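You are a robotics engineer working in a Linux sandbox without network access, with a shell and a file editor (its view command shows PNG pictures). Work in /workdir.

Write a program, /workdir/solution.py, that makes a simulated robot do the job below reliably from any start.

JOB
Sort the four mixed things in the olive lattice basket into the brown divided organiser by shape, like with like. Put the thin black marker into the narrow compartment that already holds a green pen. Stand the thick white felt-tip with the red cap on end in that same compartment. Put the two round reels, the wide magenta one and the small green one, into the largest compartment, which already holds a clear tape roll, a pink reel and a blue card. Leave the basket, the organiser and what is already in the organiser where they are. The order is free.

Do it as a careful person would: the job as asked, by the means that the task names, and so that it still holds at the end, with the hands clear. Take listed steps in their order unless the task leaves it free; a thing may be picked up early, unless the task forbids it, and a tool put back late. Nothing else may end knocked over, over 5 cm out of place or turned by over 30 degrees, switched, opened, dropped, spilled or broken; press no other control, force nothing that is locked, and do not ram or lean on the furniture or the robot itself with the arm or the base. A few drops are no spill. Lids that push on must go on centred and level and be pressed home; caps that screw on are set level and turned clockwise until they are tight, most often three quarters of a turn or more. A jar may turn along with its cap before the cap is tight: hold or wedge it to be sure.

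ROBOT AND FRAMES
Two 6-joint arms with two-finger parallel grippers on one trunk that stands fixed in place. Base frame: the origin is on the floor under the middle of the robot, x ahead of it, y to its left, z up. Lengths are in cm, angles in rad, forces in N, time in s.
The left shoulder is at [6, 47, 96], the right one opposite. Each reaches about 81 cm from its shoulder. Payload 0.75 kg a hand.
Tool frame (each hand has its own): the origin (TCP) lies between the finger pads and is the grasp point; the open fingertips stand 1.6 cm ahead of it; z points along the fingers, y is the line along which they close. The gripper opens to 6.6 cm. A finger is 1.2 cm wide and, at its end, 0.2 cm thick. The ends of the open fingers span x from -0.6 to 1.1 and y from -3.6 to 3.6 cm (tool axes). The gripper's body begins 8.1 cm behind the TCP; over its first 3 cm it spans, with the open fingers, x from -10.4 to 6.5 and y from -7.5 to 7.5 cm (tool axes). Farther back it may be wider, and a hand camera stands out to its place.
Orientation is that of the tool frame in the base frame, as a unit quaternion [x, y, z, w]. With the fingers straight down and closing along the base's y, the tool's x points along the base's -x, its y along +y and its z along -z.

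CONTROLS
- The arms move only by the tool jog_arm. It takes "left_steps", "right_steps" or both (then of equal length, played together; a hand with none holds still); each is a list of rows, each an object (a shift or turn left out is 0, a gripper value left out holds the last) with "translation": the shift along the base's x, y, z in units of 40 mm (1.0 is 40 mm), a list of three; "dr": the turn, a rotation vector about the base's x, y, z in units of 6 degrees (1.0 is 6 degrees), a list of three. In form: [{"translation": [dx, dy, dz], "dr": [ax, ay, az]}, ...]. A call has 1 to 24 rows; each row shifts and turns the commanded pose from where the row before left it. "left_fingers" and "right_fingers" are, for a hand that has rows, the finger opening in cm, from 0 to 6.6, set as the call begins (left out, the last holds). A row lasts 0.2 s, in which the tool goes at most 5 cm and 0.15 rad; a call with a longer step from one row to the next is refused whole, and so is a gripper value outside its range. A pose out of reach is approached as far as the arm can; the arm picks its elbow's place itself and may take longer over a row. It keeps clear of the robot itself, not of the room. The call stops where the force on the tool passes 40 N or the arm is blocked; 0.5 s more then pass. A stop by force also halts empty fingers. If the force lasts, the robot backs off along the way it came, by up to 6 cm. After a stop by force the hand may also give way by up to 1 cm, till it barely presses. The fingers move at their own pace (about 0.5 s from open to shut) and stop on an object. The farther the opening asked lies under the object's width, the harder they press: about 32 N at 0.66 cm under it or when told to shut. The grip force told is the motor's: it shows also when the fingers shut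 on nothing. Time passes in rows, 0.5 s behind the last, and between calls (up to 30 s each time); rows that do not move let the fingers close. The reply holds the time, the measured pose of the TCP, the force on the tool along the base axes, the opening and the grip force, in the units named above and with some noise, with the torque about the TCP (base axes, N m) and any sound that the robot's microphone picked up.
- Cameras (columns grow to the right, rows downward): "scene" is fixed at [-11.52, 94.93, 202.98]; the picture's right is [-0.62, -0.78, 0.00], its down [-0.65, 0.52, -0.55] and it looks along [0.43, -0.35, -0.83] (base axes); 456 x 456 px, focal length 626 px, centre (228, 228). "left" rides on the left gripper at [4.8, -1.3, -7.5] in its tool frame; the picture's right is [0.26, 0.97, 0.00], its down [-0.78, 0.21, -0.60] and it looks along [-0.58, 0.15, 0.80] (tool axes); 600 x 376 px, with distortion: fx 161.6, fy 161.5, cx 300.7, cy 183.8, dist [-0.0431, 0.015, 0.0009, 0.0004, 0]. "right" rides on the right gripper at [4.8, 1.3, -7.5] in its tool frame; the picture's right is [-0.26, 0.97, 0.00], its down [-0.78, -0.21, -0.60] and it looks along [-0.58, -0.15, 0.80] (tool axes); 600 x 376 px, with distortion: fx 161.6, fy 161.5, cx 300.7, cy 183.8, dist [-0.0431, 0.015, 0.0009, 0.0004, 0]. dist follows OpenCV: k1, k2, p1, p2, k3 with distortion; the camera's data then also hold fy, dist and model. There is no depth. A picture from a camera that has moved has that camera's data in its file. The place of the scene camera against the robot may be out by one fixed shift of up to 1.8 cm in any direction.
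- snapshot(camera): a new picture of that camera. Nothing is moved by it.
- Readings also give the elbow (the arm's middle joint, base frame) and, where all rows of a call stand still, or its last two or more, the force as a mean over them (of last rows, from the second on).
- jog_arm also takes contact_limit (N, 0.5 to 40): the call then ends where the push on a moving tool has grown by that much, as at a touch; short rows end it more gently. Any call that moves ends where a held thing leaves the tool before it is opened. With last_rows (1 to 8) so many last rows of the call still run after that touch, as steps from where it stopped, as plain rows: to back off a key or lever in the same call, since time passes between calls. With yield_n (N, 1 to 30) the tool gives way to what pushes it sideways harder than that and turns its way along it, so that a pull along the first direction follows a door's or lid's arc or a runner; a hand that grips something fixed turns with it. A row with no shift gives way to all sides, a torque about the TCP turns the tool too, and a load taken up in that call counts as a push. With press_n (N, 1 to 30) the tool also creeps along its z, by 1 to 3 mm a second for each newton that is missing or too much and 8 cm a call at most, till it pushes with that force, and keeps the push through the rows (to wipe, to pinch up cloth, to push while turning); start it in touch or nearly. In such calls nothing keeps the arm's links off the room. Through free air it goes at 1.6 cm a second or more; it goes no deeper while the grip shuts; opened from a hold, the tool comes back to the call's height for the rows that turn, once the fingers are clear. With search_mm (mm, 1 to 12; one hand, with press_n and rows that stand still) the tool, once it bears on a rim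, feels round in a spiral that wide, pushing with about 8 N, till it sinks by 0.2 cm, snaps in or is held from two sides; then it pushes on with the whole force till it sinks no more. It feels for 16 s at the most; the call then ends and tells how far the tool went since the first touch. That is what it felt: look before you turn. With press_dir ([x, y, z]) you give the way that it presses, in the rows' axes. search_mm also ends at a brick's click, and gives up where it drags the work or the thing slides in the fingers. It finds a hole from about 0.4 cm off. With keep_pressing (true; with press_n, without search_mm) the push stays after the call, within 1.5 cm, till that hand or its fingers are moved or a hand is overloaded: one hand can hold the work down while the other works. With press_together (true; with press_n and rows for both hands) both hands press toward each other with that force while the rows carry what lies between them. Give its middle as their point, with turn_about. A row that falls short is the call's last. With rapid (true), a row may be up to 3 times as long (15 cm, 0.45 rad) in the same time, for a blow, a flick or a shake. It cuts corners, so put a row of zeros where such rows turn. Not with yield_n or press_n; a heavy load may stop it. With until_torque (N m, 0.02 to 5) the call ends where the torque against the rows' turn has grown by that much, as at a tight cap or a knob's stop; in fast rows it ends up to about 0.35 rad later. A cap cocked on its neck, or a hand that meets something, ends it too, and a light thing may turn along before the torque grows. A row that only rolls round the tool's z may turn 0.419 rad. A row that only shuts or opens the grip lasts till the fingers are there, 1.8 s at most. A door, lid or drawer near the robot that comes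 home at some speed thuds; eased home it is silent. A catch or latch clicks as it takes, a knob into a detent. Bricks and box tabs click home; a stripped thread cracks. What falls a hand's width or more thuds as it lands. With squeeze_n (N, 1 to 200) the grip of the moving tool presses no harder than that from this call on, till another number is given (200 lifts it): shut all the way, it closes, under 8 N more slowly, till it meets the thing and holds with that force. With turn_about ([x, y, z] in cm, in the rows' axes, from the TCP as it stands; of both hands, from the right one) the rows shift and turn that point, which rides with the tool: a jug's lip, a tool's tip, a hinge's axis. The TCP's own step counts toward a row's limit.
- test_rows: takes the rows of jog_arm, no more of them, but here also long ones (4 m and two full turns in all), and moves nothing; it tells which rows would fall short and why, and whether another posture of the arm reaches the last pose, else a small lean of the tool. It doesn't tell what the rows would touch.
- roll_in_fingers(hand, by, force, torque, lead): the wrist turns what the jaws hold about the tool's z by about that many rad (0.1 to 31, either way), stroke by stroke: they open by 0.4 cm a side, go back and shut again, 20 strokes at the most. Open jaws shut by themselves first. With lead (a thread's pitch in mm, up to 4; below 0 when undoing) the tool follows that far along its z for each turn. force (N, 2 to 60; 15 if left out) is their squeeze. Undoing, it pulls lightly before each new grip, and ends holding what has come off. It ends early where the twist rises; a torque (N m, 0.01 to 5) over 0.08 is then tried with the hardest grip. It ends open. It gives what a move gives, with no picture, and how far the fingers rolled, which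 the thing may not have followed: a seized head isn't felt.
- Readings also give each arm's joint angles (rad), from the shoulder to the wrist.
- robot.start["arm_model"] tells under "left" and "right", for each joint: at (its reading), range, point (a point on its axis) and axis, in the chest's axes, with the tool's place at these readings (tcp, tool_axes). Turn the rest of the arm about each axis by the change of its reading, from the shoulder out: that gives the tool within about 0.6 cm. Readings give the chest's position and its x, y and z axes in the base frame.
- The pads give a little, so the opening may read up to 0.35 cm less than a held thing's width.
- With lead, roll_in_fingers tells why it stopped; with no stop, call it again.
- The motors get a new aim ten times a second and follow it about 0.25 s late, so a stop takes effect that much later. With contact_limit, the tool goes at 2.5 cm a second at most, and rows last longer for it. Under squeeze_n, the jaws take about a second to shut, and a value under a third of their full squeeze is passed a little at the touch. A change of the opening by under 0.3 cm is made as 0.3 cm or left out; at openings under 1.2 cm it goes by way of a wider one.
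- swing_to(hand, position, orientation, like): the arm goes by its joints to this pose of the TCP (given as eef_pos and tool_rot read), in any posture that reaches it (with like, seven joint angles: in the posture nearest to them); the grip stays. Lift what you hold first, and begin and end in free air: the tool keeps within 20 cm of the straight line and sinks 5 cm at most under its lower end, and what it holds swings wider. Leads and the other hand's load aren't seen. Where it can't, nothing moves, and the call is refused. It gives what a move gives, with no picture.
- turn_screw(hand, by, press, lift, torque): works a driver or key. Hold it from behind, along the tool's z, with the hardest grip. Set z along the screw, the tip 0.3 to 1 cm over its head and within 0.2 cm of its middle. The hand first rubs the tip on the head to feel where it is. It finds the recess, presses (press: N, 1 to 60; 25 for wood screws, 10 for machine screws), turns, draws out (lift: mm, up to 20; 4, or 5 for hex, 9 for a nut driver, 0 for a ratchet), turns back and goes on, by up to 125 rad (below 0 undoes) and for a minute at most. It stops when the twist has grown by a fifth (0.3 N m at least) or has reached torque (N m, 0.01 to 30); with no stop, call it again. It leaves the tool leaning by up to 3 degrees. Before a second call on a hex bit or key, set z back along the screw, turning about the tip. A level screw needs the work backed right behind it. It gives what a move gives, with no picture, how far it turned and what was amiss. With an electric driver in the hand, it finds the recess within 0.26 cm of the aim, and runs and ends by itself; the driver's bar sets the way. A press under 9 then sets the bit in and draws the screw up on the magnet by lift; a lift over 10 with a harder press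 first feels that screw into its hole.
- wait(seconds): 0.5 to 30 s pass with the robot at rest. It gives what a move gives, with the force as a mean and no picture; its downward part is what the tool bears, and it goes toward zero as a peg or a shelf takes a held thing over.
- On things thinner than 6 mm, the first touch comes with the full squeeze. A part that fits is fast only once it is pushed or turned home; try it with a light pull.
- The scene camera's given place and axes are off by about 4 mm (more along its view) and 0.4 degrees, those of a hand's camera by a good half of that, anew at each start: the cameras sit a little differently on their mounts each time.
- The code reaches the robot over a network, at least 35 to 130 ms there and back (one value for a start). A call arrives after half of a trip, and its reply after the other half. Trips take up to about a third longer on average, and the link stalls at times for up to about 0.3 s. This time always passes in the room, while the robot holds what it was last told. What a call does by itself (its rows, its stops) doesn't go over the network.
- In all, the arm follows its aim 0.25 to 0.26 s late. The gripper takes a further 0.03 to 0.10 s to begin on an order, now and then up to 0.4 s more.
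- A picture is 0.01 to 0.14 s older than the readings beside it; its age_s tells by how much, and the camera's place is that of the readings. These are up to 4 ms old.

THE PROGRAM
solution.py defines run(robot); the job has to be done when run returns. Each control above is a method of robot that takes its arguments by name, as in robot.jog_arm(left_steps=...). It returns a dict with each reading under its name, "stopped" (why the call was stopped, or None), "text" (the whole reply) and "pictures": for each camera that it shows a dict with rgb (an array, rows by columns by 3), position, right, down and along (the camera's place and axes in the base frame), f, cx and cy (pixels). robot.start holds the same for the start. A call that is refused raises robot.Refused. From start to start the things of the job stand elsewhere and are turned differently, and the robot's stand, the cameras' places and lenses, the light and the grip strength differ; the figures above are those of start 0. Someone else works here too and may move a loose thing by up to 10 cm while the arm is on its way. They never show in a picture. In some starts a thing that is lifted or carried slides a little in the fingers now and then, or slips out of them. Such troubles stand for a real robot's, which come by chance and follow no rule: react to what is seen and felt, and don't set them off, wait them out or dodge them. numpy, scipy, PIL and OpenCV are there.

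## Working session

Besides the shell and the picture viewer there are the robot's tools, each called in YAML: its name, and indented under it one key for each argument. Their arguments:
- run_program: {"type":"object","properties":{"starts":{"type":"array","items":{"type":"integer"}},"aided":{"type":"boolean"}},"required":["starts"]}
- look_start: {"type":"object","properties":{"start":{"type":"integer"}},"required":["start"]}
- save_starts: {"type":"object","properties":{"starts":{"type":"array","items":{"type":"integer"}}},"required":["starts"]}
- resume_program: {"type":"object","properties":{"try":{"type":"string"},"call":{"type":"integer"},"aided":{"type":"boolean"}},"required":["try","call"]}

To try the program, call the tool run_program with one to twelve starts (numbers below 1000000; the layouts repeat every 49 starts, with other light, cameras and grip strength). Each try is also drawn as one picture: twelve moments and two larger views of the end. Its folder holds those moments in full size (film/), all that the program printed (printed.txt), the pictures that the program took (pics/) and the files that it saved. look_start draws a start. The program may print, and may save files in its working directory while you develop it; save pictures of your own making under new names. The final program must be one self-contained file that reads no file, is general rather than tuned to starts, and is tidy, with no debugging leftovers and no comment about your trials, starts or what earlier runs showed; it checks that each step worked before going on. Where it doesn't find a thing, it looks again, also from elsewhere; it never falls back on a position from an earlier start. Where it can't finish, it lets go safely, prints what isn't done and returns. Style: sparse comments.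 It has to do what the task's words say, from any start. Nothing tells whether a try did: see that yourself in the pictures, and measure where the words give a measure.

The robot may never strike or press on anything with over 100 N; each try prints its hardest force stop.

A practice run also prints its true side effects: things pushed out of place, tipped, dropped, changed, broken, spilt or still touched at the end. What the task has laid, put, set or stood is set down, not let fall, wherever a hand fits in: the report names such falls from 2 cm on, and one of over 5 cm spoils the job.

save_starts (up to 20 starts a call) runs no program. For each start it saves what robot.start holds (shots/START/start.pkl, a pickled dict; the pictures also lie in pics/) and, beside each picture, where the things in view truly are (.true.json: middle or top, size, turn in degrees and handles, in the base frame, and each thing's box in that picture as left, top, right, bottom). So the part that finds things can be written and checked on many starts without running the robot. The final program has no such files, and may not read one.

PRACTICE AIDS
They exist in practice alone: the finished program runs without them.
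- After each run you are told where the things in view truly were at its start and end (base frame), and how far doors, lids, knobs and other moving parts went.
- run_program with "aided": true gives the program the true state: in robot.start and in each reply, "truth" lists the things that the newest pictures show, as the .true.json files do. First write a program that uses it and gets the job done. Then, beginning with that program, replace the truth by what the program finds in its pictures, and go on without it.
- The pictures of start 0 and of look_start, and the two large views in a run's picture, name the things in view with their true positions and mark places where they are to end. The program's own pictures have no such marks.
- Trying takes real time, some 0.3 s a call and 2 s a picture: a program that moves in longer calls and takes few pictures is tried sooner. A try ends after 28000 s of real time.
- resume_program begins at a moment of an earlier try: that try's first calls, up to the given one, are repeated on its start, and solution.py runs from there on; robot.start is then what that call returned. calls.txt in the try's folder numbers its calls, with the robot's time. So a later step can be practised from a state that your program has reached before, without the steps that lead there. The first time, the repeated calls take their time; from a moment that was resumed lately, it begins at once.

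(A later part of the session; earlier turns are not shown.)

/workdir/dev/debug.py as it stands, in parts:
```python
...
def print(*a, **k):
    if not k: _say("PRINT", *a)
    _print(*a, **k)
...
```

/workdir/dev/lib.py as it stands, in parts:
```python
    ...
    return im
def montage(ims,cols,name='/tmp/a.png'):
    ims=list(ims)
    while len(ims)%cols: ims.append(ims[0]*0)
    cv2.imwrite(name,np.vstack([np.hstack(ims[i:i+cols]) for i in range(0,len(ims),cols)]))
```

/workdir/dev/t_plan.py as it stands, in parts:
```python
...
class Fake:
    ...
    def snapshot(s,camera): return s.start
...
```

```bash
cd /workdir && cat runs/009_start7/debug.txt | cut -c1-230; cat runs/009_start7/printed.txt
```

```text
    0 c1 VIEW 1 scene 
    0 c1    find_container organiser True [0.99, 0.51, 0.54, 0.45] [ 38.18 -73.02  76.  ]   5.2s
    0 c1    find_container basket True [0.94, 0.73, 0.61, 0.62] [ 62.53 -49.44  76.  ]   1.2s
   14 c3 TRAVEL right [ 38.14 -73.06  95.  ] z [ 0. -0. -1.] q [-0.68  0.24  1.63  0.01  1.27 -0.  ] left [-0.23  0.05 -0.04]
   14 c4 VIEW 2 right [ 38.32 -73.13  95.02]
   14 c4    track organiser True [0.96] [ 38.9  -73.17  76.  ]  off [-0.54 -0.08  0.43  0.9  -0.52 -2.67] 0.2s
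   18 c5 TRAVEL right [ 61.27 -49.45  95.  ] z [ 0.1 -0.  -1. ] q [-0.04  0.67  0.93 -0.02  1.46  0.04] left [0.17 0.06 0.11]
   18 c6 VIEW 3 right [ 61.09 -49.49  94.89]
   18 c6    track basket True [1.0] [ 63.47 -49.42  76.  ]  off [-0.36 -0.02  0.41  1.07 -0.16 -2.47] 0.1s
   18 c6    find_thing magenta reel True [1.0] [ 58.73 -49.67  77.1 ] err [-0.17  0.03  0.  ] tilt 0.0/0 off [-0.35  0.    0.42  1.09 -0.17 -2.47] 0.1s
   18 c6    find_thing green reel True [1.0] [ 61.74 -44.9   77.3 ] err [-0.16  0.   -0.  ] tilt 0.0/0 off [-0.34 -0.01  0.41  1.11 -0.19 -2.46] 0.1s
   18 c6    find_thing white felt-tip True [0.46, 0.98, 0.3, 0.28] [ 64.99 -50.97  77.2 ] err [-0.11 -0.07 -0.  ] tilt 0.0/0 off [-0.36 -0.01  0.42  1.12 -0.2  -2.45] 0.4s
   18 c6    find_thing black marker True [0.98, 0.53, 0.49, 0.53] [ 67.62 -53.7   76.83] err [-0.28  0.    0.03] tilt 0.0/0 off [-0.4  -0.03  0.45  1.16 -0.13 -2.48] 0.3s
   18 c6 GRIP magenta reel 2.8 right [ 57.21 -48.44  78.5 ] z [ 0. -0. -1.] 3.05 7.8s
   31 c7 TRAVEL right [ 57.21 -48.44  85.5 ] z [ 0. -0. -1.] q [-0.02  0.67  1.25 -0.02  1.22 -1.03] left [-0.18 -0.05  0.05]
   32 c8    fingers 3.05 -> 3.00
   32 c8    reach z 85.5 left [-0.15 -0.05  0.15] rot 0.2 n 0 lag [ -1  17 -12  -3   9   4]
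   32 c9 VIEW 4 right [ 57.34 -48.35  85.33]
   32 c9    track magenta reel True [1.0] [ 58.69 -49.66  77.1 ] err [-0.21  0.04 -0.  ] tilt 0.0/0 off [-0.37 -0.26  0.47  0.96  0.15 -2.39] 0.1s
   32 c9    track basket True [0.88, 0.93] [ 63.41 -49.41  76.01]  off [-0.4  -0.18  0.39  1.04  0.32 -2.69] 0.2s
   35 c10    reach z 81.5 left [ 0.17  0.12 -0.19] rot 0.4 n 1 lag [ 3  7 -4 -4  9  2]
   35 c11 VIEW 5 right [ 56.95 -48.46  81.66]
   35 c11    track magenta reel True [0.93] [ 58.6  -49.64  77.09] err [-0.3   0.06 -0.01] tilt 0.0/0 off [-0.4  -0.25  0.35  0.99  0.39 -2.72] 0.1s
   38 c13    reach z 79.9 left [-0.03  0.    0.07] rot 0.2 n 2 lag [-1  8  7 -4  5 -3]
   39 c14    reach z 78.5 left [-0.08 -0.01 -0.02] rot 0.3 n 1 lag [-1  7 -5 -3  3 -3]
   41 c15    fingers 0.00 -> 1.90
   43 c16    reach z 85.5 left [ 0.06 -0.06  0.91] rot 1.0 n 1 lag [-1 57  0  2  2 -3]
   43 c17 VIEW 6 right [ 57.09 -48.29  84.57]
   43 c17    held True 0.97 was [ 0.37 -1.9   1.42] [-0. -0. -1.] now [ 0.12 -2.09  1.26] [ 0.08 -0.01 -1.  ] w 1.90 err [ 0.02  0.05 -0.12] tilt 4.3/1
   43 c17 TAKEN magenta reel
   43 c17 PLAN cost 1.5 tilt 11 z [ 0.    0.2  -0.98] [[-2.2, 0.5, 11.3], [-2.0, 0.5, 9.1], [-1.6, 0.3, 7.3], [-1.7, -0.7, 3.2]]
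   51 c18 TRAVEL right [ 36.   -75.66  88.86] z [-0.19  0.07 -0.98] q [-0.72  0.42  1.57 -0.09  1.32 -2.65] left [ 0.12 -0.18 -0.05]
   51 c19 VIEW 7 right [ 35.83 -75.37  88.89]
   51 c19    held True 0.95 was [ 0.12 -2.09  1.26] [ 0.08 -0.01 -1.  ] now [ 0.13 -2.12  1.22] [ 0.08 -0.   -1.  ] w 1.88 err [-0.24  0.58 -0.11] tilt 15.2/11
   51 c19    track organiser True [0.93] [ 38.89 -72.85  76.  ]  off [-0.25 -0.12  0.06  0.42  0.42 -2.02] 0.2s
   51 c19    reach z 88.8 left [ 0.04 -0.01 -0.1 ] rot 0.4 n 0 lag [ 1 -3 10  6 -2  2]
   52 c20    reach z 86.6 left [-0.08  0.06 -0.07] rot 0.1 n 1 lag [ 1  1 -1 -2  4 -5]
   52 c21 VIEW 8 right [ 36.   -75.39  86.61]
   52 c21    held True 0.99 was [ 0.13 -2.12  1.22] [ 0.08 -0.   -1.  ] now [ 0.12 -2.11  1.19] [ 0.09 -0.   -1.  ] w 1.88 err [-0.07  0.25  0.03] tilt 15.8/11
   52 c21    track organiser True [0.93] [ 38.89 -72.84  76.  ]  off [-0.31 -0.03  0.01  0.64  0.65 -2.21] 0.2s
   52 c21    reach z 86.5 left [ 0.   -0.09 -0.04] rot 0.6 n 0 lag [ 1  0  2 -1  2 -4]
   55 c23    reach z 85.6 left [-0.01 -0.02  0.1 ] rot 0.3 n 2 lag [ 0  3  0 -6 -2  7]
   60 c27    reach z 84.7 left [-0.14  0.1  -0.08] rot 0.2 n 4 lag [-2  8  9  0 -2  1]
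   60 c28 VIEW 9 right [ 36.37 -75.03  84.83]
   60 c28    held True 0.98 was [ 0.12 -2.11  1.19] [ 0.09 -0.   -1.  ] now [ 0.13 -2.1   1.17] [ 0.1  0.  -1. ] w 1.88 err [-0.1   0.39 -0.03] tilt 16.0/11
   60 c28    track organiser True [0.93] [ 38.88 -72.81  76.  ]  off [-0.44 -0.02 -0.06  0.8   0.78 -2.46] 0.2s
   62 c29    reach z 84.7 left [-0.11  0.   -0.  ] rot 0.3 n 1 lag [-1  8  0  1  0  5]
   63 c30    reach z 83.8 left [0.07 0.01 0.  ] rot 0.3 n 1 lag [-3  1  1  4  0  0]
   65 c32    reach z 82.9 left [0.01 0.09 0.08] rot 0.4 n 2 lag [ 3  3 17 -2 -3  2]
   70 c36    reach z 82.0 left [-0.04 -0.08 -0.11] rot 0.4 n 4 lag [ 3 -3  8  0 -7  0]
   74 c39    reach z 81.1 left [-0.03 -0.02 -0.14] rot 0.2 n 3 lag [ 0 39  0 -4 -1  0]
   75 c40    reach z 80.7 left [-0.06 -0.06  0.03] rot 0.2 n 1 lag [ 4  2 14 -2 -2  0]
   77 c41    fingers 2.73 -> 2.78
   77 c41 LET GO [-3.33  0.69  2.95]
   78 c42    reach z 81.1 left [ 0.06 -0.07  0.02] rot 0.1 n 1 lag [ 1 39  3  5 -9  4]
   79 c43    reach z 82.0 left [0.07 0.01 0.18] rot 0.5 n 1 lag [  1  43  14   0 -10   0]
   80 c44    reach z 82.9 left [-0.04  0.06 -0.15] rot 0.1 n 1 lag [ 4 43 10 -2 -3  0]
   82 c45    reach z 83.8 left [-0.05  0.16 -0.18] rot 0.4 n 1 lag [-3 39  2 -1 -5 -1]
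   83 c46    reach z 84.7 left [-0.16 -0.08 -0.11] rot 0.3 n 1 lag [-1 38 11  0 -4  0]
   84 c47    reach z 85.6 left [0.05 0.05 0.19] rot 0.1 n 1 lag [ 1 41 13  6 -8 -1]
   85 c48    reach z 86.5 left [ 0.01 -0.07 -0.04] rot 0.2 n 1 lag [ 3 39 16  3 -9  6]
   86 c49    reach z 87.4 left [ 0.04 -0.01  0.04] rot 0.5 n 1 lag [ 6 40 17  0 -8  4]
   87 c50    reach z 88.3 left [-0.03  0.02  0.01] rot 0.2 n 1 lag [ 6 44 11 -2 -2  4]
   94 c52 TRAVEL right [ 37.06 -77.46  95.  ] z [ 0. -0. -1.] q [-0.77  0.3   1.54 -0.01  1.3   0.04] left [ 0.18  0.01 -0.1 ]
   96 c53    fingers 6.60 -> 6.58
   96 c54 VIEW 10 right [ 36.95 -77.46  95.22]
   96 c54    track organiser True [0.99] [ 38.88 -72.82  76.  ]  off [-0.5  -0.14  0.03  0.93  0.6  -2.32] 0.2s
   96 c54 CHECK magenta reel True [0.98] [-1.56 -0.72  1.57] [-0.01  0.03  1.  ] err [-0.32  0.16  0.18] tilt 1.5/0
   96 c54 GRIP green reel 0.4 right [ 61.32 -45.01  78.6 ] z [-0.  0. -1.] 4.6 2.1s
  106 c56 TRAVEL right [ 61.32 -45.01  85.6 ] z [-0.  0. -1.] q [ 0.05  0.83  0.96 -0.02  1.35  2.7 ] left [ 0.14 -0.11  0.49]
  108 c57    fingers 4.60 -> 4.58
  110 c59    reach z 85.6 left [ 0.23 -0.05  0.32] rot 0.9 n 2 lag [ 7 58  0 -3  5  7]
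  110 c60 VIEW 11 right [ 61.02 -44.92  85.29]
  110 c60    track green reel True [1.0] [ 61.6  -44.85  77.3 ] err [-0.2   0.05 -0.  ] tilt 0.0/0 off [-0.45 -0.43 -0.04  1.07  0.43 -2.3 ] 0.1s
  110 c60    track basket True [0.87, 0.86] [ 63.37 -49.36  76.02]  off [-0.71 -0.14  0.05  1.56  0.3  -2.22] 0.2s
  113 c61    reach z 81.6 left [-0.13  0.11 -0.35] rot 0.6 n 1 lag [-3  3  2  4  0  5]
  113 c62 VIEW 12 right [ 61.35 -45.07  81.91]
  113 c62    track green reel True [0.98] [ 61.63 -44.85  77.29] err [-0.17  0.05 -0.01] tilt 0.1/0 off [-0.59 -0.2   0.1   1.64  0.26 -2.01] 0.1s
  119 c66    reach z 80.0 left [-0.27 -0.18 -0.56] rot 0.8 n 4 lag [ 2 50 -2 -7  4  9]
  123 c69    reach z 78.6 left [0.06 0.12 0.18] rot 0.3 n 3 lag [  1   9  19  -3 -11   5]
  124 c70    fingers 0.00 -> 3.00
  127 c71    reach z 85.6 left [-0.1   0.06 -0.44] rot 0.3 n 1 lag [ 0 51 10 -2 -3  5]
  127 c72 VIEW 13 right [ 61.36 -45.03  85.99]
  127 c72    held True 0.93 was [0.44 0.   1.12] [ 0. -0. -1.] now [ 0.38 -0.06  1.1 ] [-0.01 -0.02 -1.  ] w 3.00 err [-0.23  0.01 -0.02] tilt 1.2/1
  127 c72 TAKEN green reel
  127 c72 PLAN cost 0.4 tilt 11 z [ 0.2  -0.   -0.98] [[-1.6, -0.4, 10.7], [-1.6, -0.4, 8.4], [-1.6, -0.4, 6.6], [-1.6, -0.4, 4.4]]
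  136 c74 TRAVEL right [ 38.83 -74.97  87.73] z [ 0.07  0.18 -0.98] q [-0.78  0.42  1.62  0.17  1.19  0.32] left [ 0.16 -0.02 -0.25]
  136 c75 VIEW 14 right [ 38.63 -74.96  87.95]
  136 c75    held True 0.94 was [ 0.38 -0.06  1.1 ] [-0.01 -0.02 -1.  ] now [ 0.53 -0.04  1.12] [-0.01 -0.02 -1.  ] w 3.00 err [-0.14  0.11 -0.09] tilt 12.6/11
  136 c75    track organiser True [0.92] [ 38.92 -72.84  76.  ]  off [-0.67 -0.58  0.68  1.23 -0.26 -2.94] 0.2s
  138 c77    reach z 87.7 left [0.03 0.07 0.02] rot 0.3 n 2 lag [-4  3 14  0 -3 -7]
  142 c80    reach z 85.5 left [ 0.07 -0.1   0.07] rot 0.5 n 3 lag [ 4  4 14  0 -2 -2]
  142 c81 VIEW 15 right [ 38.78 -75.08  85.39]
  142 c81    held True 0.97 was [ 0.53 -0.04  1.12] [-0.01 -0.02 -1.  ] now [0.54 0.   1.09] [-0.01  0.   -1.  ] w 3.00 err [-0.27  0.02  0.  ] tilt 12.1/12
  142 c81    track organiser True [0.88, 0.87] [ 38.93 -72.88  76.  ]  off [-0.6  -0.77  1.02  1.21 -0.65 -2.99] 0.4s
  144 c82    reach z 85.4 left [-0.    0.07  0.01] rot 0.4 n 1 lag [ 1  4 15  1  0 -2]
  148 c86    reach z 84.5 left [-0.02 -0.01 -0.02] rot 0.4 n 4 lag [ 0  5 14  1 -1 -2]
  153 c90    reach z 83.6 left [ 0.1 -0.2  0.1] rot 0.5 n 4 lag [0 3 5 3 0 3]
  153 c91 VIEW 16 right [ 38.73 -75.04  83.5 ]
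  153 c91    held True 1.00 was [0.54 0.   1.09] [-0.01  0.   -1.  ] now [0.53 0.01 1.02] [-0.01  0.02 -1.  ] w 3.00 err [-0.31  0.04  0.08] tilt 11.7/12
  153 c91    track organiser True [0.82, 0.83] [ 38.93 -72.9   76.  ]  off [-0.5  -0.87  1.18  1.17 -0.74 -2.96] 0.4s
  155 c92    reach z 83.6 left [ 0.   -0.14 -0.01] rot 0.3 n 1 lag [ 3  3 15  1  1  1]
  156 c93    reach z 82.7 left [-0.03  0.08 -0.08] rot 0.1 n 1 lag [3 5 0 1 7 0]
  158 c94    reach z 81.8 left [-0.05  0.01 -0.05] rot 0.3 n 1 lag [3 3 2 1 3 3]
  160 c96    reach z 81.3 left [ 0.06 -0.04  0.05] rot 0.3 n 2 lag [ 2  0  5  3 -1 -3]
  163 c97    fingers 3.85 -> 3.80
  163 c97 LET GO [-1.56 -0.49  3.74]
  164 c98    reach z 81.8 left [-0.02  0.04 -0.11] rot 0.4 n 1 lag [ -1  39  18   6 -10  -6]
  165 c99    reach z 82.7 left [ 0.12 -0.06  0.09] rot 0.4 n 1 lag [  0  40  20   0 -10   0]
  166 c100    reach z 83.6 left [-0.02  0.08 -0.1 ] rot 0.4 n 1 lag [ 5 39 17 -4 -8  0]
  168 c101    reach z 84.5 left [-0.05 -0.07 -0.08] rot 0.1 n 1 lag [ 6 38 17 -4 -5  0]
  169 c102    reach z 85.4 left [0.09 0.04 0.09] rot 0.2 n 1 lag [ 3 40 17  2 -5 -6]
  170 c103    reach z 86.3 left [-0.04  0.05 -0.06] rot 0.2 n 1 lag [ 0 39 15  3 -5 -3]
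  171 c104    reach z 87.2 left [ 0.06 -0.05  0.01] rot 0.0 n 1 lag [ 0 37 20  4 -7 -2]
  173 c105 TRAVEL right [ 37.11 -77.56  95.  ] z [ 0. -0. -1.] q [-0.77  0.32  1.51 -0.02  1.32  0.05] left [ 0.11  0.05 -0.  ]
  175 c106    fingers 6.60 -> 6.60
  175 c107 VIEW 17 right [ 36.93 -77.63  95.17]
  175 c107    track organiser True [0.98] [ 38.93 -72.93  76.  ]  off [-0.51 -0.87  1.1   1.   -0.69 -2.69] 0.2s
  175 c107 CHECK green reel True [1.0] [-1.31 -0.27  3.68] [-0.07  0.09  0.99] err [-0.19  0.05  0.48] tilt 6.2/0
  175 c107 GRIP white felt-tip 3.8 right [ 64.09 -51.72  78.28] z [ 0.27  0.26 -0.93] 3.5 1.0s
  181 c108 TRAVEL right [ 64.09 -51.72  85.28] z [ 0.27  0.26 -0.93] q [-0.18  0.8   1.08  0.35  1.08 -1.07] left [-0.1  -0.04  0.11]
  183 c109    fingers 3.50 -> 3.50
  183 c109    reach z 85.3 left [-0.1  -0.16  0.11] rot 0.6 n 0 lag [-1 10  7 -3  3  2]
  183 c110 VIEW 18 right [ 64.19 -51.49  85.16]
  183 c110    track white felt-tip True [0.9] [ 64.87 -50.97  77.2 ] err [-0.13 -0.07  0.  ] tilt 0.0/0 off [-0.36 -0.71  1.1   0.98 -0.36 -2.6 ] 0.1s
  183 c110    track basket True [0.77, 0.79] [ 63.44 -49.42  76.03]  off [-0.35 -0.58  1.08  1.05 -0.52 -2.62] 0.2s
  185 c111    reach z 81.3 left [-0.01 -0.14 -0.37] rot 0.4 n 1 lag [ 4  2  7 -1  1 -1]
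  185 c112 VIEW 19 right [ 64.09 -51.58  81.64]
  185 c112    track white felt-tip True [0.79, 0.79] [ 64.87 -50.98  77.19] err [-0.13 -0.08 -0.01] tilt 0.0/0 off [-0.27 -0.62  1.09  0.99 -0.43 -2.6 ] 0.3s
  191 c116    reach z 79.7 left [ 0.05 -0.05  0.15] rot 0.4 n 4 lag [ 4 46 12 -6 -2  2]
  195 c119    reach z 78.3 left [-0.14  0.11 -0.01] rot 0.4 n 3 lag [-3  8 13  2  7  0]
  196 c120    fingers 0.00 -> 1.56
  199 c121    reach z 85.3 left [ 0.06 -0.05  0.41] rot 0.3 n 1 lag [  0  49  22   3 -13  -4]
  199 c122 VIEW 20 right [ 64.04 -51.64  84.89]
  199 c122    held True 0.68 was [-0.59 -0.    1.41] [ 0.93 -0.   -0.37] now [-0.58 -0.05  1.44] [ 0.93 -0.01 -0.37] w 1.56 err [-0.06 -0.02 -0.13] tilt 0.4/0
  199 c122 TAKEN white felt-tip
  199 c122 PLAN cost 3.8 tilt 60 z [ 0.47 -0.73 -0.5 ] [[-10.0, 0.6, 9.9], [-10.0, 0.6, 7.7], [-10.0, 0.6, 5.9], [-10.8, -1.3, 0.9]]
  211 c125 TRAVEL right [ 34.96 -82.91  93.73] z [ 0.85  0.17 -0.5 ] q [-1.27  0.4   1.8   1.16  1.21  1.21] left [ 0.15 -0.05  0.04]
  211 c126 VIEW 21 right [ 34.73 -82.79  93.66]
  211 c126    held True 0.76 was [-0.58 -0.05  1.44] [ 0.93 -0.01 -0.37] now [-0.57 -0.05  1.44] [ 0.93 -0.01 -0.37] w 1.56 err [-0.16  0.63 -0.15] tilt 79.1/82
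  211 c126    track organiser True [0.96] [ 39.   -72.91  76.  ]  off [-0.3  -0.52  0.65  1.1  -0.31 -2.97] 0.2s
  215 c129    reach z 93.7 left [ 0.07 -0.09 -0.05] rot 0.7 n 3 lag [ 1  5  1 -2 -5 -2]
  216 c130    reach z 91.5 left [ 0.1   0.06 -0.05] rot 0.2 n 1 lag [ -4   3  -2 -13   1   3]
  216 c131 VIEW 22 right [ 34.81 -82.86  91.49]
  216 c131    held True 0.85 was [-0.57 -0.05  1.44] [ 0.93 -0.01 -0.37] now [-0.55 -0.06  1.43] [ 0.93 -0.01 -0.36] w 1.56 err [-0.17  0.36  0.01] tilt 79.0/82
  216 c131    track organiser True [0.97] [ 38.99 -72.9   76.  ]  off [-0.26 -0.51  0.63  1.08 -0.34 -2.78] 0.2s
  220 c134    reach z 91.4 left [ 0.02  0.02 -0.02] rot 0.3 n 3 lag [-4  4  1 -5 -9 -3]
  222 c135    reach z 90.5 left [ 0.04  0.07 -0.09] rot 0.2 n 1 lag [ -4   1  -1 -11   3   3]
  223 c136    reach z 89.6 left [-0.03  0.08  0.04] rot 0.3 n 1 lag [ -2   1   0 -10  -2   0]
  223 c137 VIEW 23 right [ 34.88 -82.83  89.54]
  223 c137    held True 0.83 was [-0.55 -0.06  1.43] [ 0.93 -0.01 -0.36] now [-0.55 -0.06  1.42] [ 0.93 -0.   -0.37] w 1.56 err [-0.1   0.38 -0.04] tilt 79.1/82
  223 c137    track organiser True [0.96] [ 38.98 -72.89  76.  ]  off [-0.21 -0.53  0.56  1.17 -0.38 -2.6 ] 0.2s
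  223 c137    reach z 89.6 left [-0.02  0.01  0.05] rot 0.2 n 0 lag [ -3   0   2 -13  -1   1]
  226 c139    reach z 88.7 left [0.02 0.06 0.09] rot 0.2 n 2 lag [ 2  4  9 -3 -2  0]
  227 c140    reach z 87.8 left [-0.03  0.07 -0.07] rot 0.2 n 1 lag [ 3 -1  2 -7 -5  3]
  229 c142    reach z 86.9 left [-0.09 -0.01 -0.06] rot 0.6 n 2 lag [ 3  2 15 -1 -3 -5]
  233 c145    reach z 86.0 left [-0.04  0.1   0.02] rot 0.1 n 3 lag [  4   3  16   3 -10  -5]
  234 c146    reach z 85.1 left [-0.02 -0.1  -0.01] rot 0.2 n 1 lag [-1  1 18  0 -2 -1]
  235 c147    reach z 84.7 left [ 0.08 -0.04  0.06] rot 0.3 n 1 lag [-3  3 16 -1  1  1]
  238 c148    fingers 2.71 -> 2.76
  238 c148 LET GO [-10.71  -3.07   8.09]
  239 c149    reach z 86.1 left [ 0.    0.02 -0.4 ] rot 0.6 n 1 lag [  3  38   6   4 -10 -10]
  241 c150    reach z 93.1 left [0.13 0.05 0.07] rot 0.3 n 1 lag [ 1 41 11 -2 -6 -6]
  248 c152 TRAVEL right [ 37.14 -77.54  95.  ] z [ 0. -0. -1.] q [-0.77  0.31  1.52 -0.01  1.31  0.04] left [-0.23 -0.07 -0.3 ]
  250 c153    fingers 6.60 -> 6.56
  250 c154 VIEW 24 right [ 37.31 -77.41  95.33]
  250 c154    track organiser True [0.95] [ 38.94 -72.86  76.  ]  off [-0.34 -0.55  0.61  0.82 -0.17 -2.11] 0.2s
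  250 c154 CHECK white felt-tip False [0.76] [-10.54  -1.79   6.66] [ 0.26 -0.26  0.93] err [0.69 0.06 1.27] tilt 68.0/42
  250 c154 GRIP black marker 1.5 right [ 65.56 -55.71  78.08] z [ 0.26  0.27 -0.93] 1.96 0.4s
  255 c155 TRAVEL right [ 65.56 -55.71  85.08] z [ 0.26  0.27 -0.93] q [-0.24  0.88  0.94  0.34  1.16 -1.11] left [ 0.22 -0.17  0.26]
  257 c156    fingers 1.96 -> 1.98
  258 c157    reach z 85.1 left [-0.16 -0.03 -0.22] rot 0.3 n 1 lag [ 4  6 16 -1  0  0]
  258 c158 VIEW 25 right [ 65.71 -55.63  85.32]
  258 c158    track black marker True [0.99] [ 67.65 -53.68  76.83] err [-0.25  0.12  0.03] tilt 0.0/0 off [-0.41 -0.6   0.68  0.81  0.48 -2.11] 0.1s
  258 c158    track basket True [0.72, 0.76] [ 63.53 -49.43  76.04]  off [-0.28 -0.38  0.64  0.74  0.16 -2.17] 0.2s
  261 c159    reach z 81.1 left [0.05 0.07 0.25] rot 0.5 n 1 lag [ 3  9 -8 -5 10  7]
  261 c160 VIEW 26 right [ 65.62 -55.71  80.83]
  261 c160    track black marker True [0.89, 0.94] [ 67.7  -53.68  76.82] err [-0.2   0.12  0.02] tilt 0.1/0 off [-0.26 -0.37  0.65  0.72  0.25 -2.29] 0.2s
  266 c164    reach z 79.5 left [0.13 0.01 0.52] rot 0.3 n 4 lag [ 0 43 -7 -8  8  4]
  270 c167    reach z 78.1 left [-0.17 -0.04 -0.08] rot 0.3 n 3 lag [ 4  8  5  0 -2  2]
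  271 c168    fingers 0.00 -> 0.96
  274 c169    reach z 85.1 left [ 0.29 -0.03  0.8 ] rot 0.9 n 1 lag [ 2 53 10  0 -1 -5]
  274 c170 VIEW 27 right [ 65.4  -55.62  84.31]
  274 c170    held True 0.97 was [-2.01  0.    2.25] [-0.93  0.    0.37] now [-2.02  0.09  2.33] [-0.92  0.03  0.4 ] w 0.96 err [-0.25  0.19 -0.01] tilt 1.7/1
  274 c170 TAKEN black marker
  274 c170 PLAN cost 1.3 tilt 56 z [ 0.17 -0.81 -0.56] [[-10.2, 1.2, 9.9], [-10.2, 1.2, 7.6], [-10.2, 1.2, 5.8], [-10.3, 2.6, 1.3]]
  287 c173 TRAVEL right [ 34.08 -82.25  92.58] z [ 0.81 -0.13 -0.57] q [-1.22  0.22  2.08  1.35  0.82  1.22] left [ 0.1  -0.07 -0.17]
  287 c174 VIEW 28 right [ 33.92 -82.1   92.71]
  287 c174    held True 0.91 was [-2.02  0.09  2.33] [-0.92  0.03  0.4 ] now [-2.02  0.09  2.34] [-0.92  0.03  0.4 ] w 0.96 err [-0.29  0.47 -0.28] tilt 78.5/78
  287 c174    track organiser True [0.99] [ 38.99 -72.88  76.  ]  off [-0.32 -0.27  0.28  1.36 -0.19 -2.83] 0.2s
  290 c176    reach z 92.6 left [ 0.05 -0.07 -0.01] rot 0.4 n 2 lag [  4  -1  11 -13  -5   6]
  295 c180    reach z 90.3 left [-0.04 -0.01  0.09] rot 0.2 n 4 lag [ 0  6  5 -4  3 -3]
  295 c181 VIEW 29 right [ 34.05 -82.17  90.21]
  295 c181    held True 0.93 was [-2.02  0.09  2.34] [-0.92  0.03  0.4 ] now [-2.02  0.1   2.35] [-0.91  0.03  0.4 ] w 0.96 err [-0.16 -0.08 -0.09] tilt 78.4/78
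  295 c181    track organiser True [0.96] [ 38.98 -72.89  76.  ]  off [-0.23 -0.38  0.32  1.27 -0.17 -2.88] 0.2s
  297 c182    reach z 90.3 left [0.05 0.11 0.03] rot 0.4 n 1 lag [ 4  6  6 -8  2  2]
  299 c184    reach z 89.4 left [0.09 0.05 0.08] rot 0.4 n 2 lag [-1 -1  9  0 -3 -2]
  302 c187    reach z 88.5 left [-0.01 -0.12  0.08] rot 0.7 n 3 lag [ 3  2 10 -7 -5  5]
  302 c188 VIEW 30 right [ 33.96 -82.12  88.43]
  302 c188    held True 0.93 was [-2.02  0.1   2.35] [-0.91  0.03  0.4 ] now [-2.02  0.1   2.37] [-0.91  0.03  0.4 ] w 0.96 err [-0.22  0.08 -0.07] tilt 78.6/78
  302 c188    track organiser True [0.95] [ 38.96 -72.88  76.  ]  off [-0.17 -0.42  0.23  1.27 -0.21 -2.91] 0.2s
  304 c189    reach z 88.6 left [ 0.04  0.11 -0.03] rot 0.4 n 1 lag [  2   2   9 -10  -2   7]
  305 c190    reach z 87.7 left [0.05 0.03 0.06] rot 0.2 n 1 lag [ 0  2 -2 -6  5  5]
  308 c192    reach z 86.8 left [ 0.04 -0.05  0.08] rot 0.3 n 2 lag [  0   3  -6 -11   9   3]
  312 c196    reach z 85.9 left [ 0.12 -0.03  0.16] rot 0.1 n 4 lag [ 4  5 12 -1 -9  2]
  315 c198    reach z 85.0 left [-0.01 -0.14  0.02] rot 0.5 n 2 lag [ 6  0 14 -3 -6  6]
  316 c199    reach z 84.1 left [-0.   -0.05  0.09] rot 0.5 n 1 lag [-2  3 13 -2  9  6]
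  318 c200    fingers 2.11 -> 2.16
  318 c200 LET GO [-10.36   1.22   7.29]
  320 c201    reach z 85.7 left [ 0.02  0.27 -0.15] rot 0.6 n 1 lag [  6  36  -4   2 -10  -1]
  322 c202    reach z 92.7 left [ 0.09 -0.05 -0.32] rot 0.3 n 1 lag [ 3 28 16  0 -4  0]
  330 c204 TRAVEL right [ 37.14 -77.54  95.  ] z [ 0. -0. -1.] q [-0.77  0.32  1.52 -0.02  1.32  0.05] left [-0.02  0.01  0.07]
  331 c205    fingers 6.60 -> 6.60
  331 c206 VIEW 31 right [ 37.24 -77.53  95.04]
  331 c206    track organiser True [0.97] [ 38.96 -72.88  76.  ]  off [-0.21 -0.34  0.21  1.37  0.59 -2.84] 0.2s
  331 c206 CHECK black marker False [0.78] [-11.54   2.87   4.44] [-0.18  0.42 -0.89] err [-2.81 -0.18  3.37] tilt 62.4/0
  336 c207 TRAVEL right [ 37.69 -41.67 105.51] z [-0.01 -0.   -1.  ] q [ 0.17 -0.12  1.73 -0.02  1.53  0.21] left [ 0.21 -0.15 -0.03]
  336 c207 PRINT Not done: ['white felt-tip', 'black marker']
  336 c207 END
Not done: ['white felt-tip', 'black marker']
```

View /workdir/runs/009_start7/film.png

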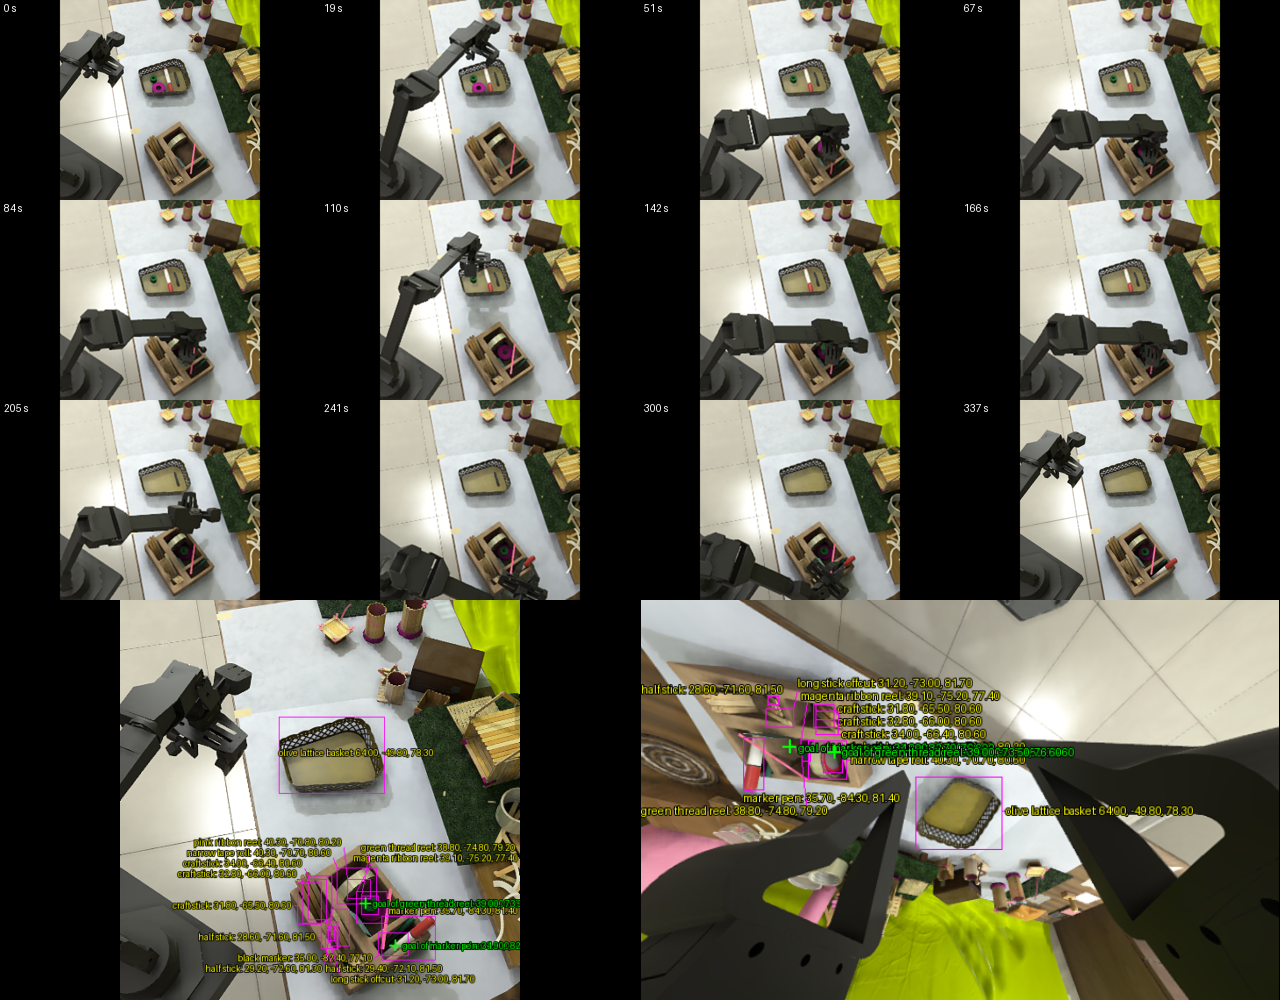

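```bash
cd /workdir && cat > dev/m.py <<'E'
import sys,cv2,numpy as np,glob
d=glob.glob('/workdir/runs/%s*'%sys.argv[1])[0]
ims=[cv2.imread('%s/v%03d.jpg'%(d,int(n))) for n in sys.argv[2:]]
ims=[cv2.resize(i,(752,752)) if i.shape[0]==i.shape[1] else i[:,224:976] for i in ims]
for i,n in zip(ims,sys.argv[2:]): cv2.putText(i,n,(5,25),0,.9,(255,255,255),2)
cols=2 if len(ims)<=4 else 3
while len(ims)%cols: ims.append(ims[0]*0)
im=np.vstack([np.hstack(ims[i:i+cols]) for i in range(0,len(ims),cols)])
if im.shape[1]>1600: im=cv2.resize(im,None,fx=1600/im.shape[1],fy=1600/im.shape[1],interpolation=cv2.INTER_AREA)
cv2.imwrite('/tmp/a.png',im)
E
python dev/m.py 009 23 24 30 31; ls runs/009_start7 | head -60; sed -n 1,8p runs/009_start7/calls.txt
```

```text
calls.txt
debug.txt
film
film.png
pics
printed.txt
solution.py
v001.jpg
v002.jpg
v003.jpg
v004.jpg
v005.jpg
v006.jpg
v007.jpg
v008.jpg
v009.jpg
v010.jpg
v011.jpg
v012.jpg
v013.jpg
v014.jpg
v015.jpg
v016.jpg
v017.jpg
v018.jpg
v019.jpg
v020.jpg
v021.jpg
v022.jpg
v023.jpg
v024.jpg
v025.jpg
v026.jpg
v027.jpg
v028.jpg
v029.jpg
v030.jpg
v031.jpg
1 2.2 s snapshot
2 9.4 s swing_to
3 13.8 s jog_arm
4 13.9 s snapshot
5 18.5 s jog_arm
6 18.6 s snapshot
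7 30.7 s jog_arm
8 32.4 s jog_arm
```

View /tmp/a.png

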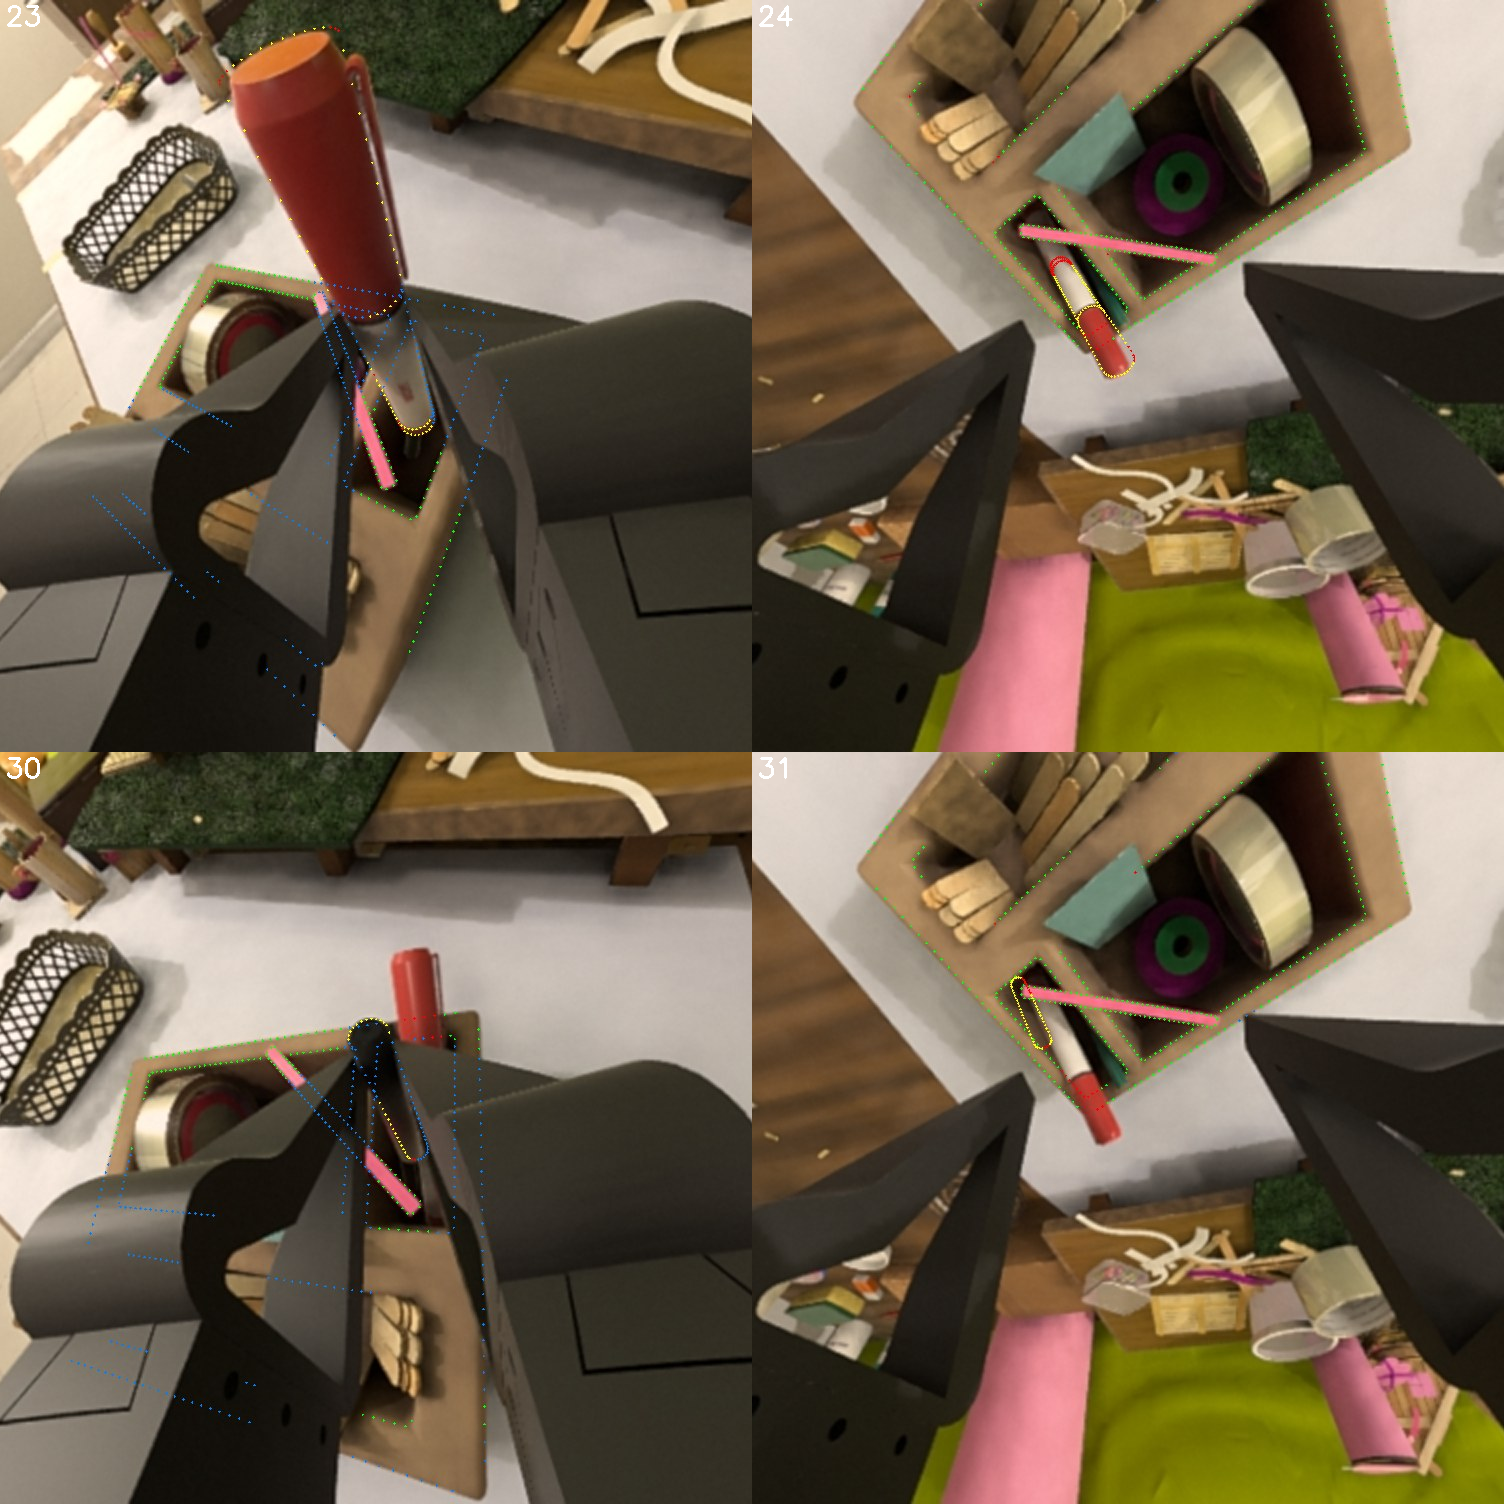

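```bash
cd /workdir
cat > solution.py <<'E'
import numpy as np
def show(robot,tag):
    r=robot.snapshot(camera="right")
    T={x["name"]:x for x in r["truth"]}
    o=T["organiser big compartment"]; a=np.radians(o["yaw"]); c=np.array(o.get("top",o.get("centre")))
    R=np.array([[np.cos(a),np.sin(a),0],[-np.sin(a),np.cos(a),0],[0,0,1]])
    p=T["marker pen"]
    print(tag,r.get("clock"),c,np.round(R@(np.array(p["centre"])-c),2),p["yaw"]-o["yaw"],p.get("tilt"))
    return T
def run(robot):
    T=show(robot,"held")
    print(T["marker pen"]); print([k for k in T])
    robot.jog_arm(right_steps=[{"translation":[0,0,0]}],right_fingers=2.7)
    for i in range(6): show(robot,"open")
    for i in range(3):
        robot.wait(seconds=1); show(robot,"wait")
    for i in range(3):
        robot.wait(seconds=5); show(robot,"wait5")
E
```

```text
(no output)
```

resume_program:
  try: "runs/009_start7"
  call: 147
  aided: true

```text
start 7: the program ran to its end; ended at 259 s after 20 calls; force stops 0; side effects: none; picture: runs/010_start7/film.png
truly, at the start (base frame, cm): black marker middle [67.9, -53.7, 76.8], turned -135.0 degrees; organiser pen slot top [35.1, -82.2, 76.6], turned 69.0 degrees; marker pen middle [65.1, -50.9, 77.2], turned -135.0 degrees; magenta ribbon reel middle [58.9, -49.7, 77.1], turned -135.0 degrees; organiser big compartment top [39.2, -73.0, 76.6], turned 69.0 degrees; green thread reel middle [61.9, -44.9, 77.3], turned -135.0 degrees; craft stick middle [31.9, -65.0, 80.6], turned 65.0 degrees; craft stick middle [33.0, -65.5, 80.7], turned 65.0 degrees; craft stick middle [34.1, -65.9, 80.6], turned 65.0 degrees; narrow tape roll middle [40.4, -70.3, 80.6], turned 159.0 degrees; pink ribbon reel middle [40.4, -70.3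, 80.2], turned 159.0 degrees; half stick middle [28.7, -71.1, 81.5], turned 65.0 degrees; half stick middle [29.5, -71.6, 81.4], turned 65.0 degrees; olive lattice basket middle [63.7, -49.5, 78.3], turned -135.0 degrees; long stick offcut middle [31.3, -72.5, 81.7], turned 65.0 degrees; half stick middle [29.3, -72.1, 81.3], turned 65.0 degrees
truly, at the end (base frame, cm): black marker middle [67.9, -53.8, 76.8], turned -135.0 degrees; marker pen middle [36.1, -83.3, 81.4], turned -23.0 degrees; magenta ribbon reel middle [39.3, -74.7, 77.4], turned -83.0 degrees; organiser big compartment top [39.2, -73.0, 76.6], turned 69.0 degrees; green thread reel middle [38.9, -74.3, 79.2], turned -47.0 degrees; green pen middle [36.8, -82.1, 80.3], turned -23.0 degrees; pink ribbon middle [37.2, -78.8, 82.6], its own corners [[31.7, -80.7, 82.6], [31.9, -81.3, 82.6], [42.8, -76.9, 82.6], [42.6, -76.4, 82.6]], 100% lying open; blue card sheet middle [34.0, -75.7, 80.9], its own corners [[34.1, -78.5, 76.6], [36.4, -74.0, 76.6], [33.9, -72.8, 85.1], [31.9, -77.4, 85.2]], 39% lying open; stick stub middle [28.8, -78.1, 81.2], turned -111.0 degrees; stick stub middle [27.9, -77.8, 81.3], turned -114.0 degrees; stick stub middle [27.0, -77.4, 81.2], turned -116.0 degrees; brown desk organiser middle [35.0, -73.6, 79.3], turned 69.0 degrees; long stick offcut middle [31.0, -73.2, 81.5], turned 65.0 degrees; long stick offcut middle [31.3, -72.5, 81.7], turned 65.0 degrees; half stick middle [29.9, -73.2, 81.0], turned 65.0 degrees; half stick middle [30.2, -72.5, 81.3], turned 65.0 degrees
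held None [ 39.2 -73.   76.6] [-11.14  -2.24   6.8 ] -101.0 82
{'name': 'marker pen', 'centre': [37.3, -84.2, 83.4], 'size': [13.5, 2.0, 1.8], 'yaw': -32.0, 'tilt': 82, 'foot_top_z': [76.5, 90.3]}
['black marker', 'organiser pen slot', 'marker pen', 'magenta ribbon reel', 'organiser big compartment', 'green thread reel', 'green pen', 'pink ribbon', 'blue card sheet', 'stick stub', 'brown desk organiser', 'long stick offcut', 'half stick']
open None [ 39.2 -73.   76.6] [-10.73  -0.8    4.8 ] -92.0 43
open None [ 39.2 -73.   76.6] [-10.73  -0.8    4.8 ] -92.0 43
open None [ 39.2 -73.   76.6] [-10.73  -0.8    4.8 ] -92.0 43
open None [ 39.2 -73.   76.6] [-10.73  -0.8    4.8 ] -92.0 43
open None [ 39.2 -73.   76.6] [-10.73  -0.8    4.8 ] -92.0 43
open None [ 39.2 -73.   76.6] [-10.73  -0.8    4.8 ] -92.0 43
wait None [ 39.2 -73.   76.6] [-10.73  -0.8    4.8 ] -92.0 43
wait None [ 39.2 -73.   76.6] [-10.73  -0.8    4.8 ] -92.0 43
wait None [ 39.2 -73.   76.6] [-10.73  -0.8    4.8 ] -92.0 43
wait5 None [ 39.2 -73.   76.6] [-10.73  -0.8    4.8 ] -92.0 43
wait5 None [ 39.2 -73.   76.6] [-10.73  -0.8    4.8 ] -92.0 43
wait5 None [ 39.2 -73.   76.6] [-10.73  -0.8    4.8 ] -92.0 43
```

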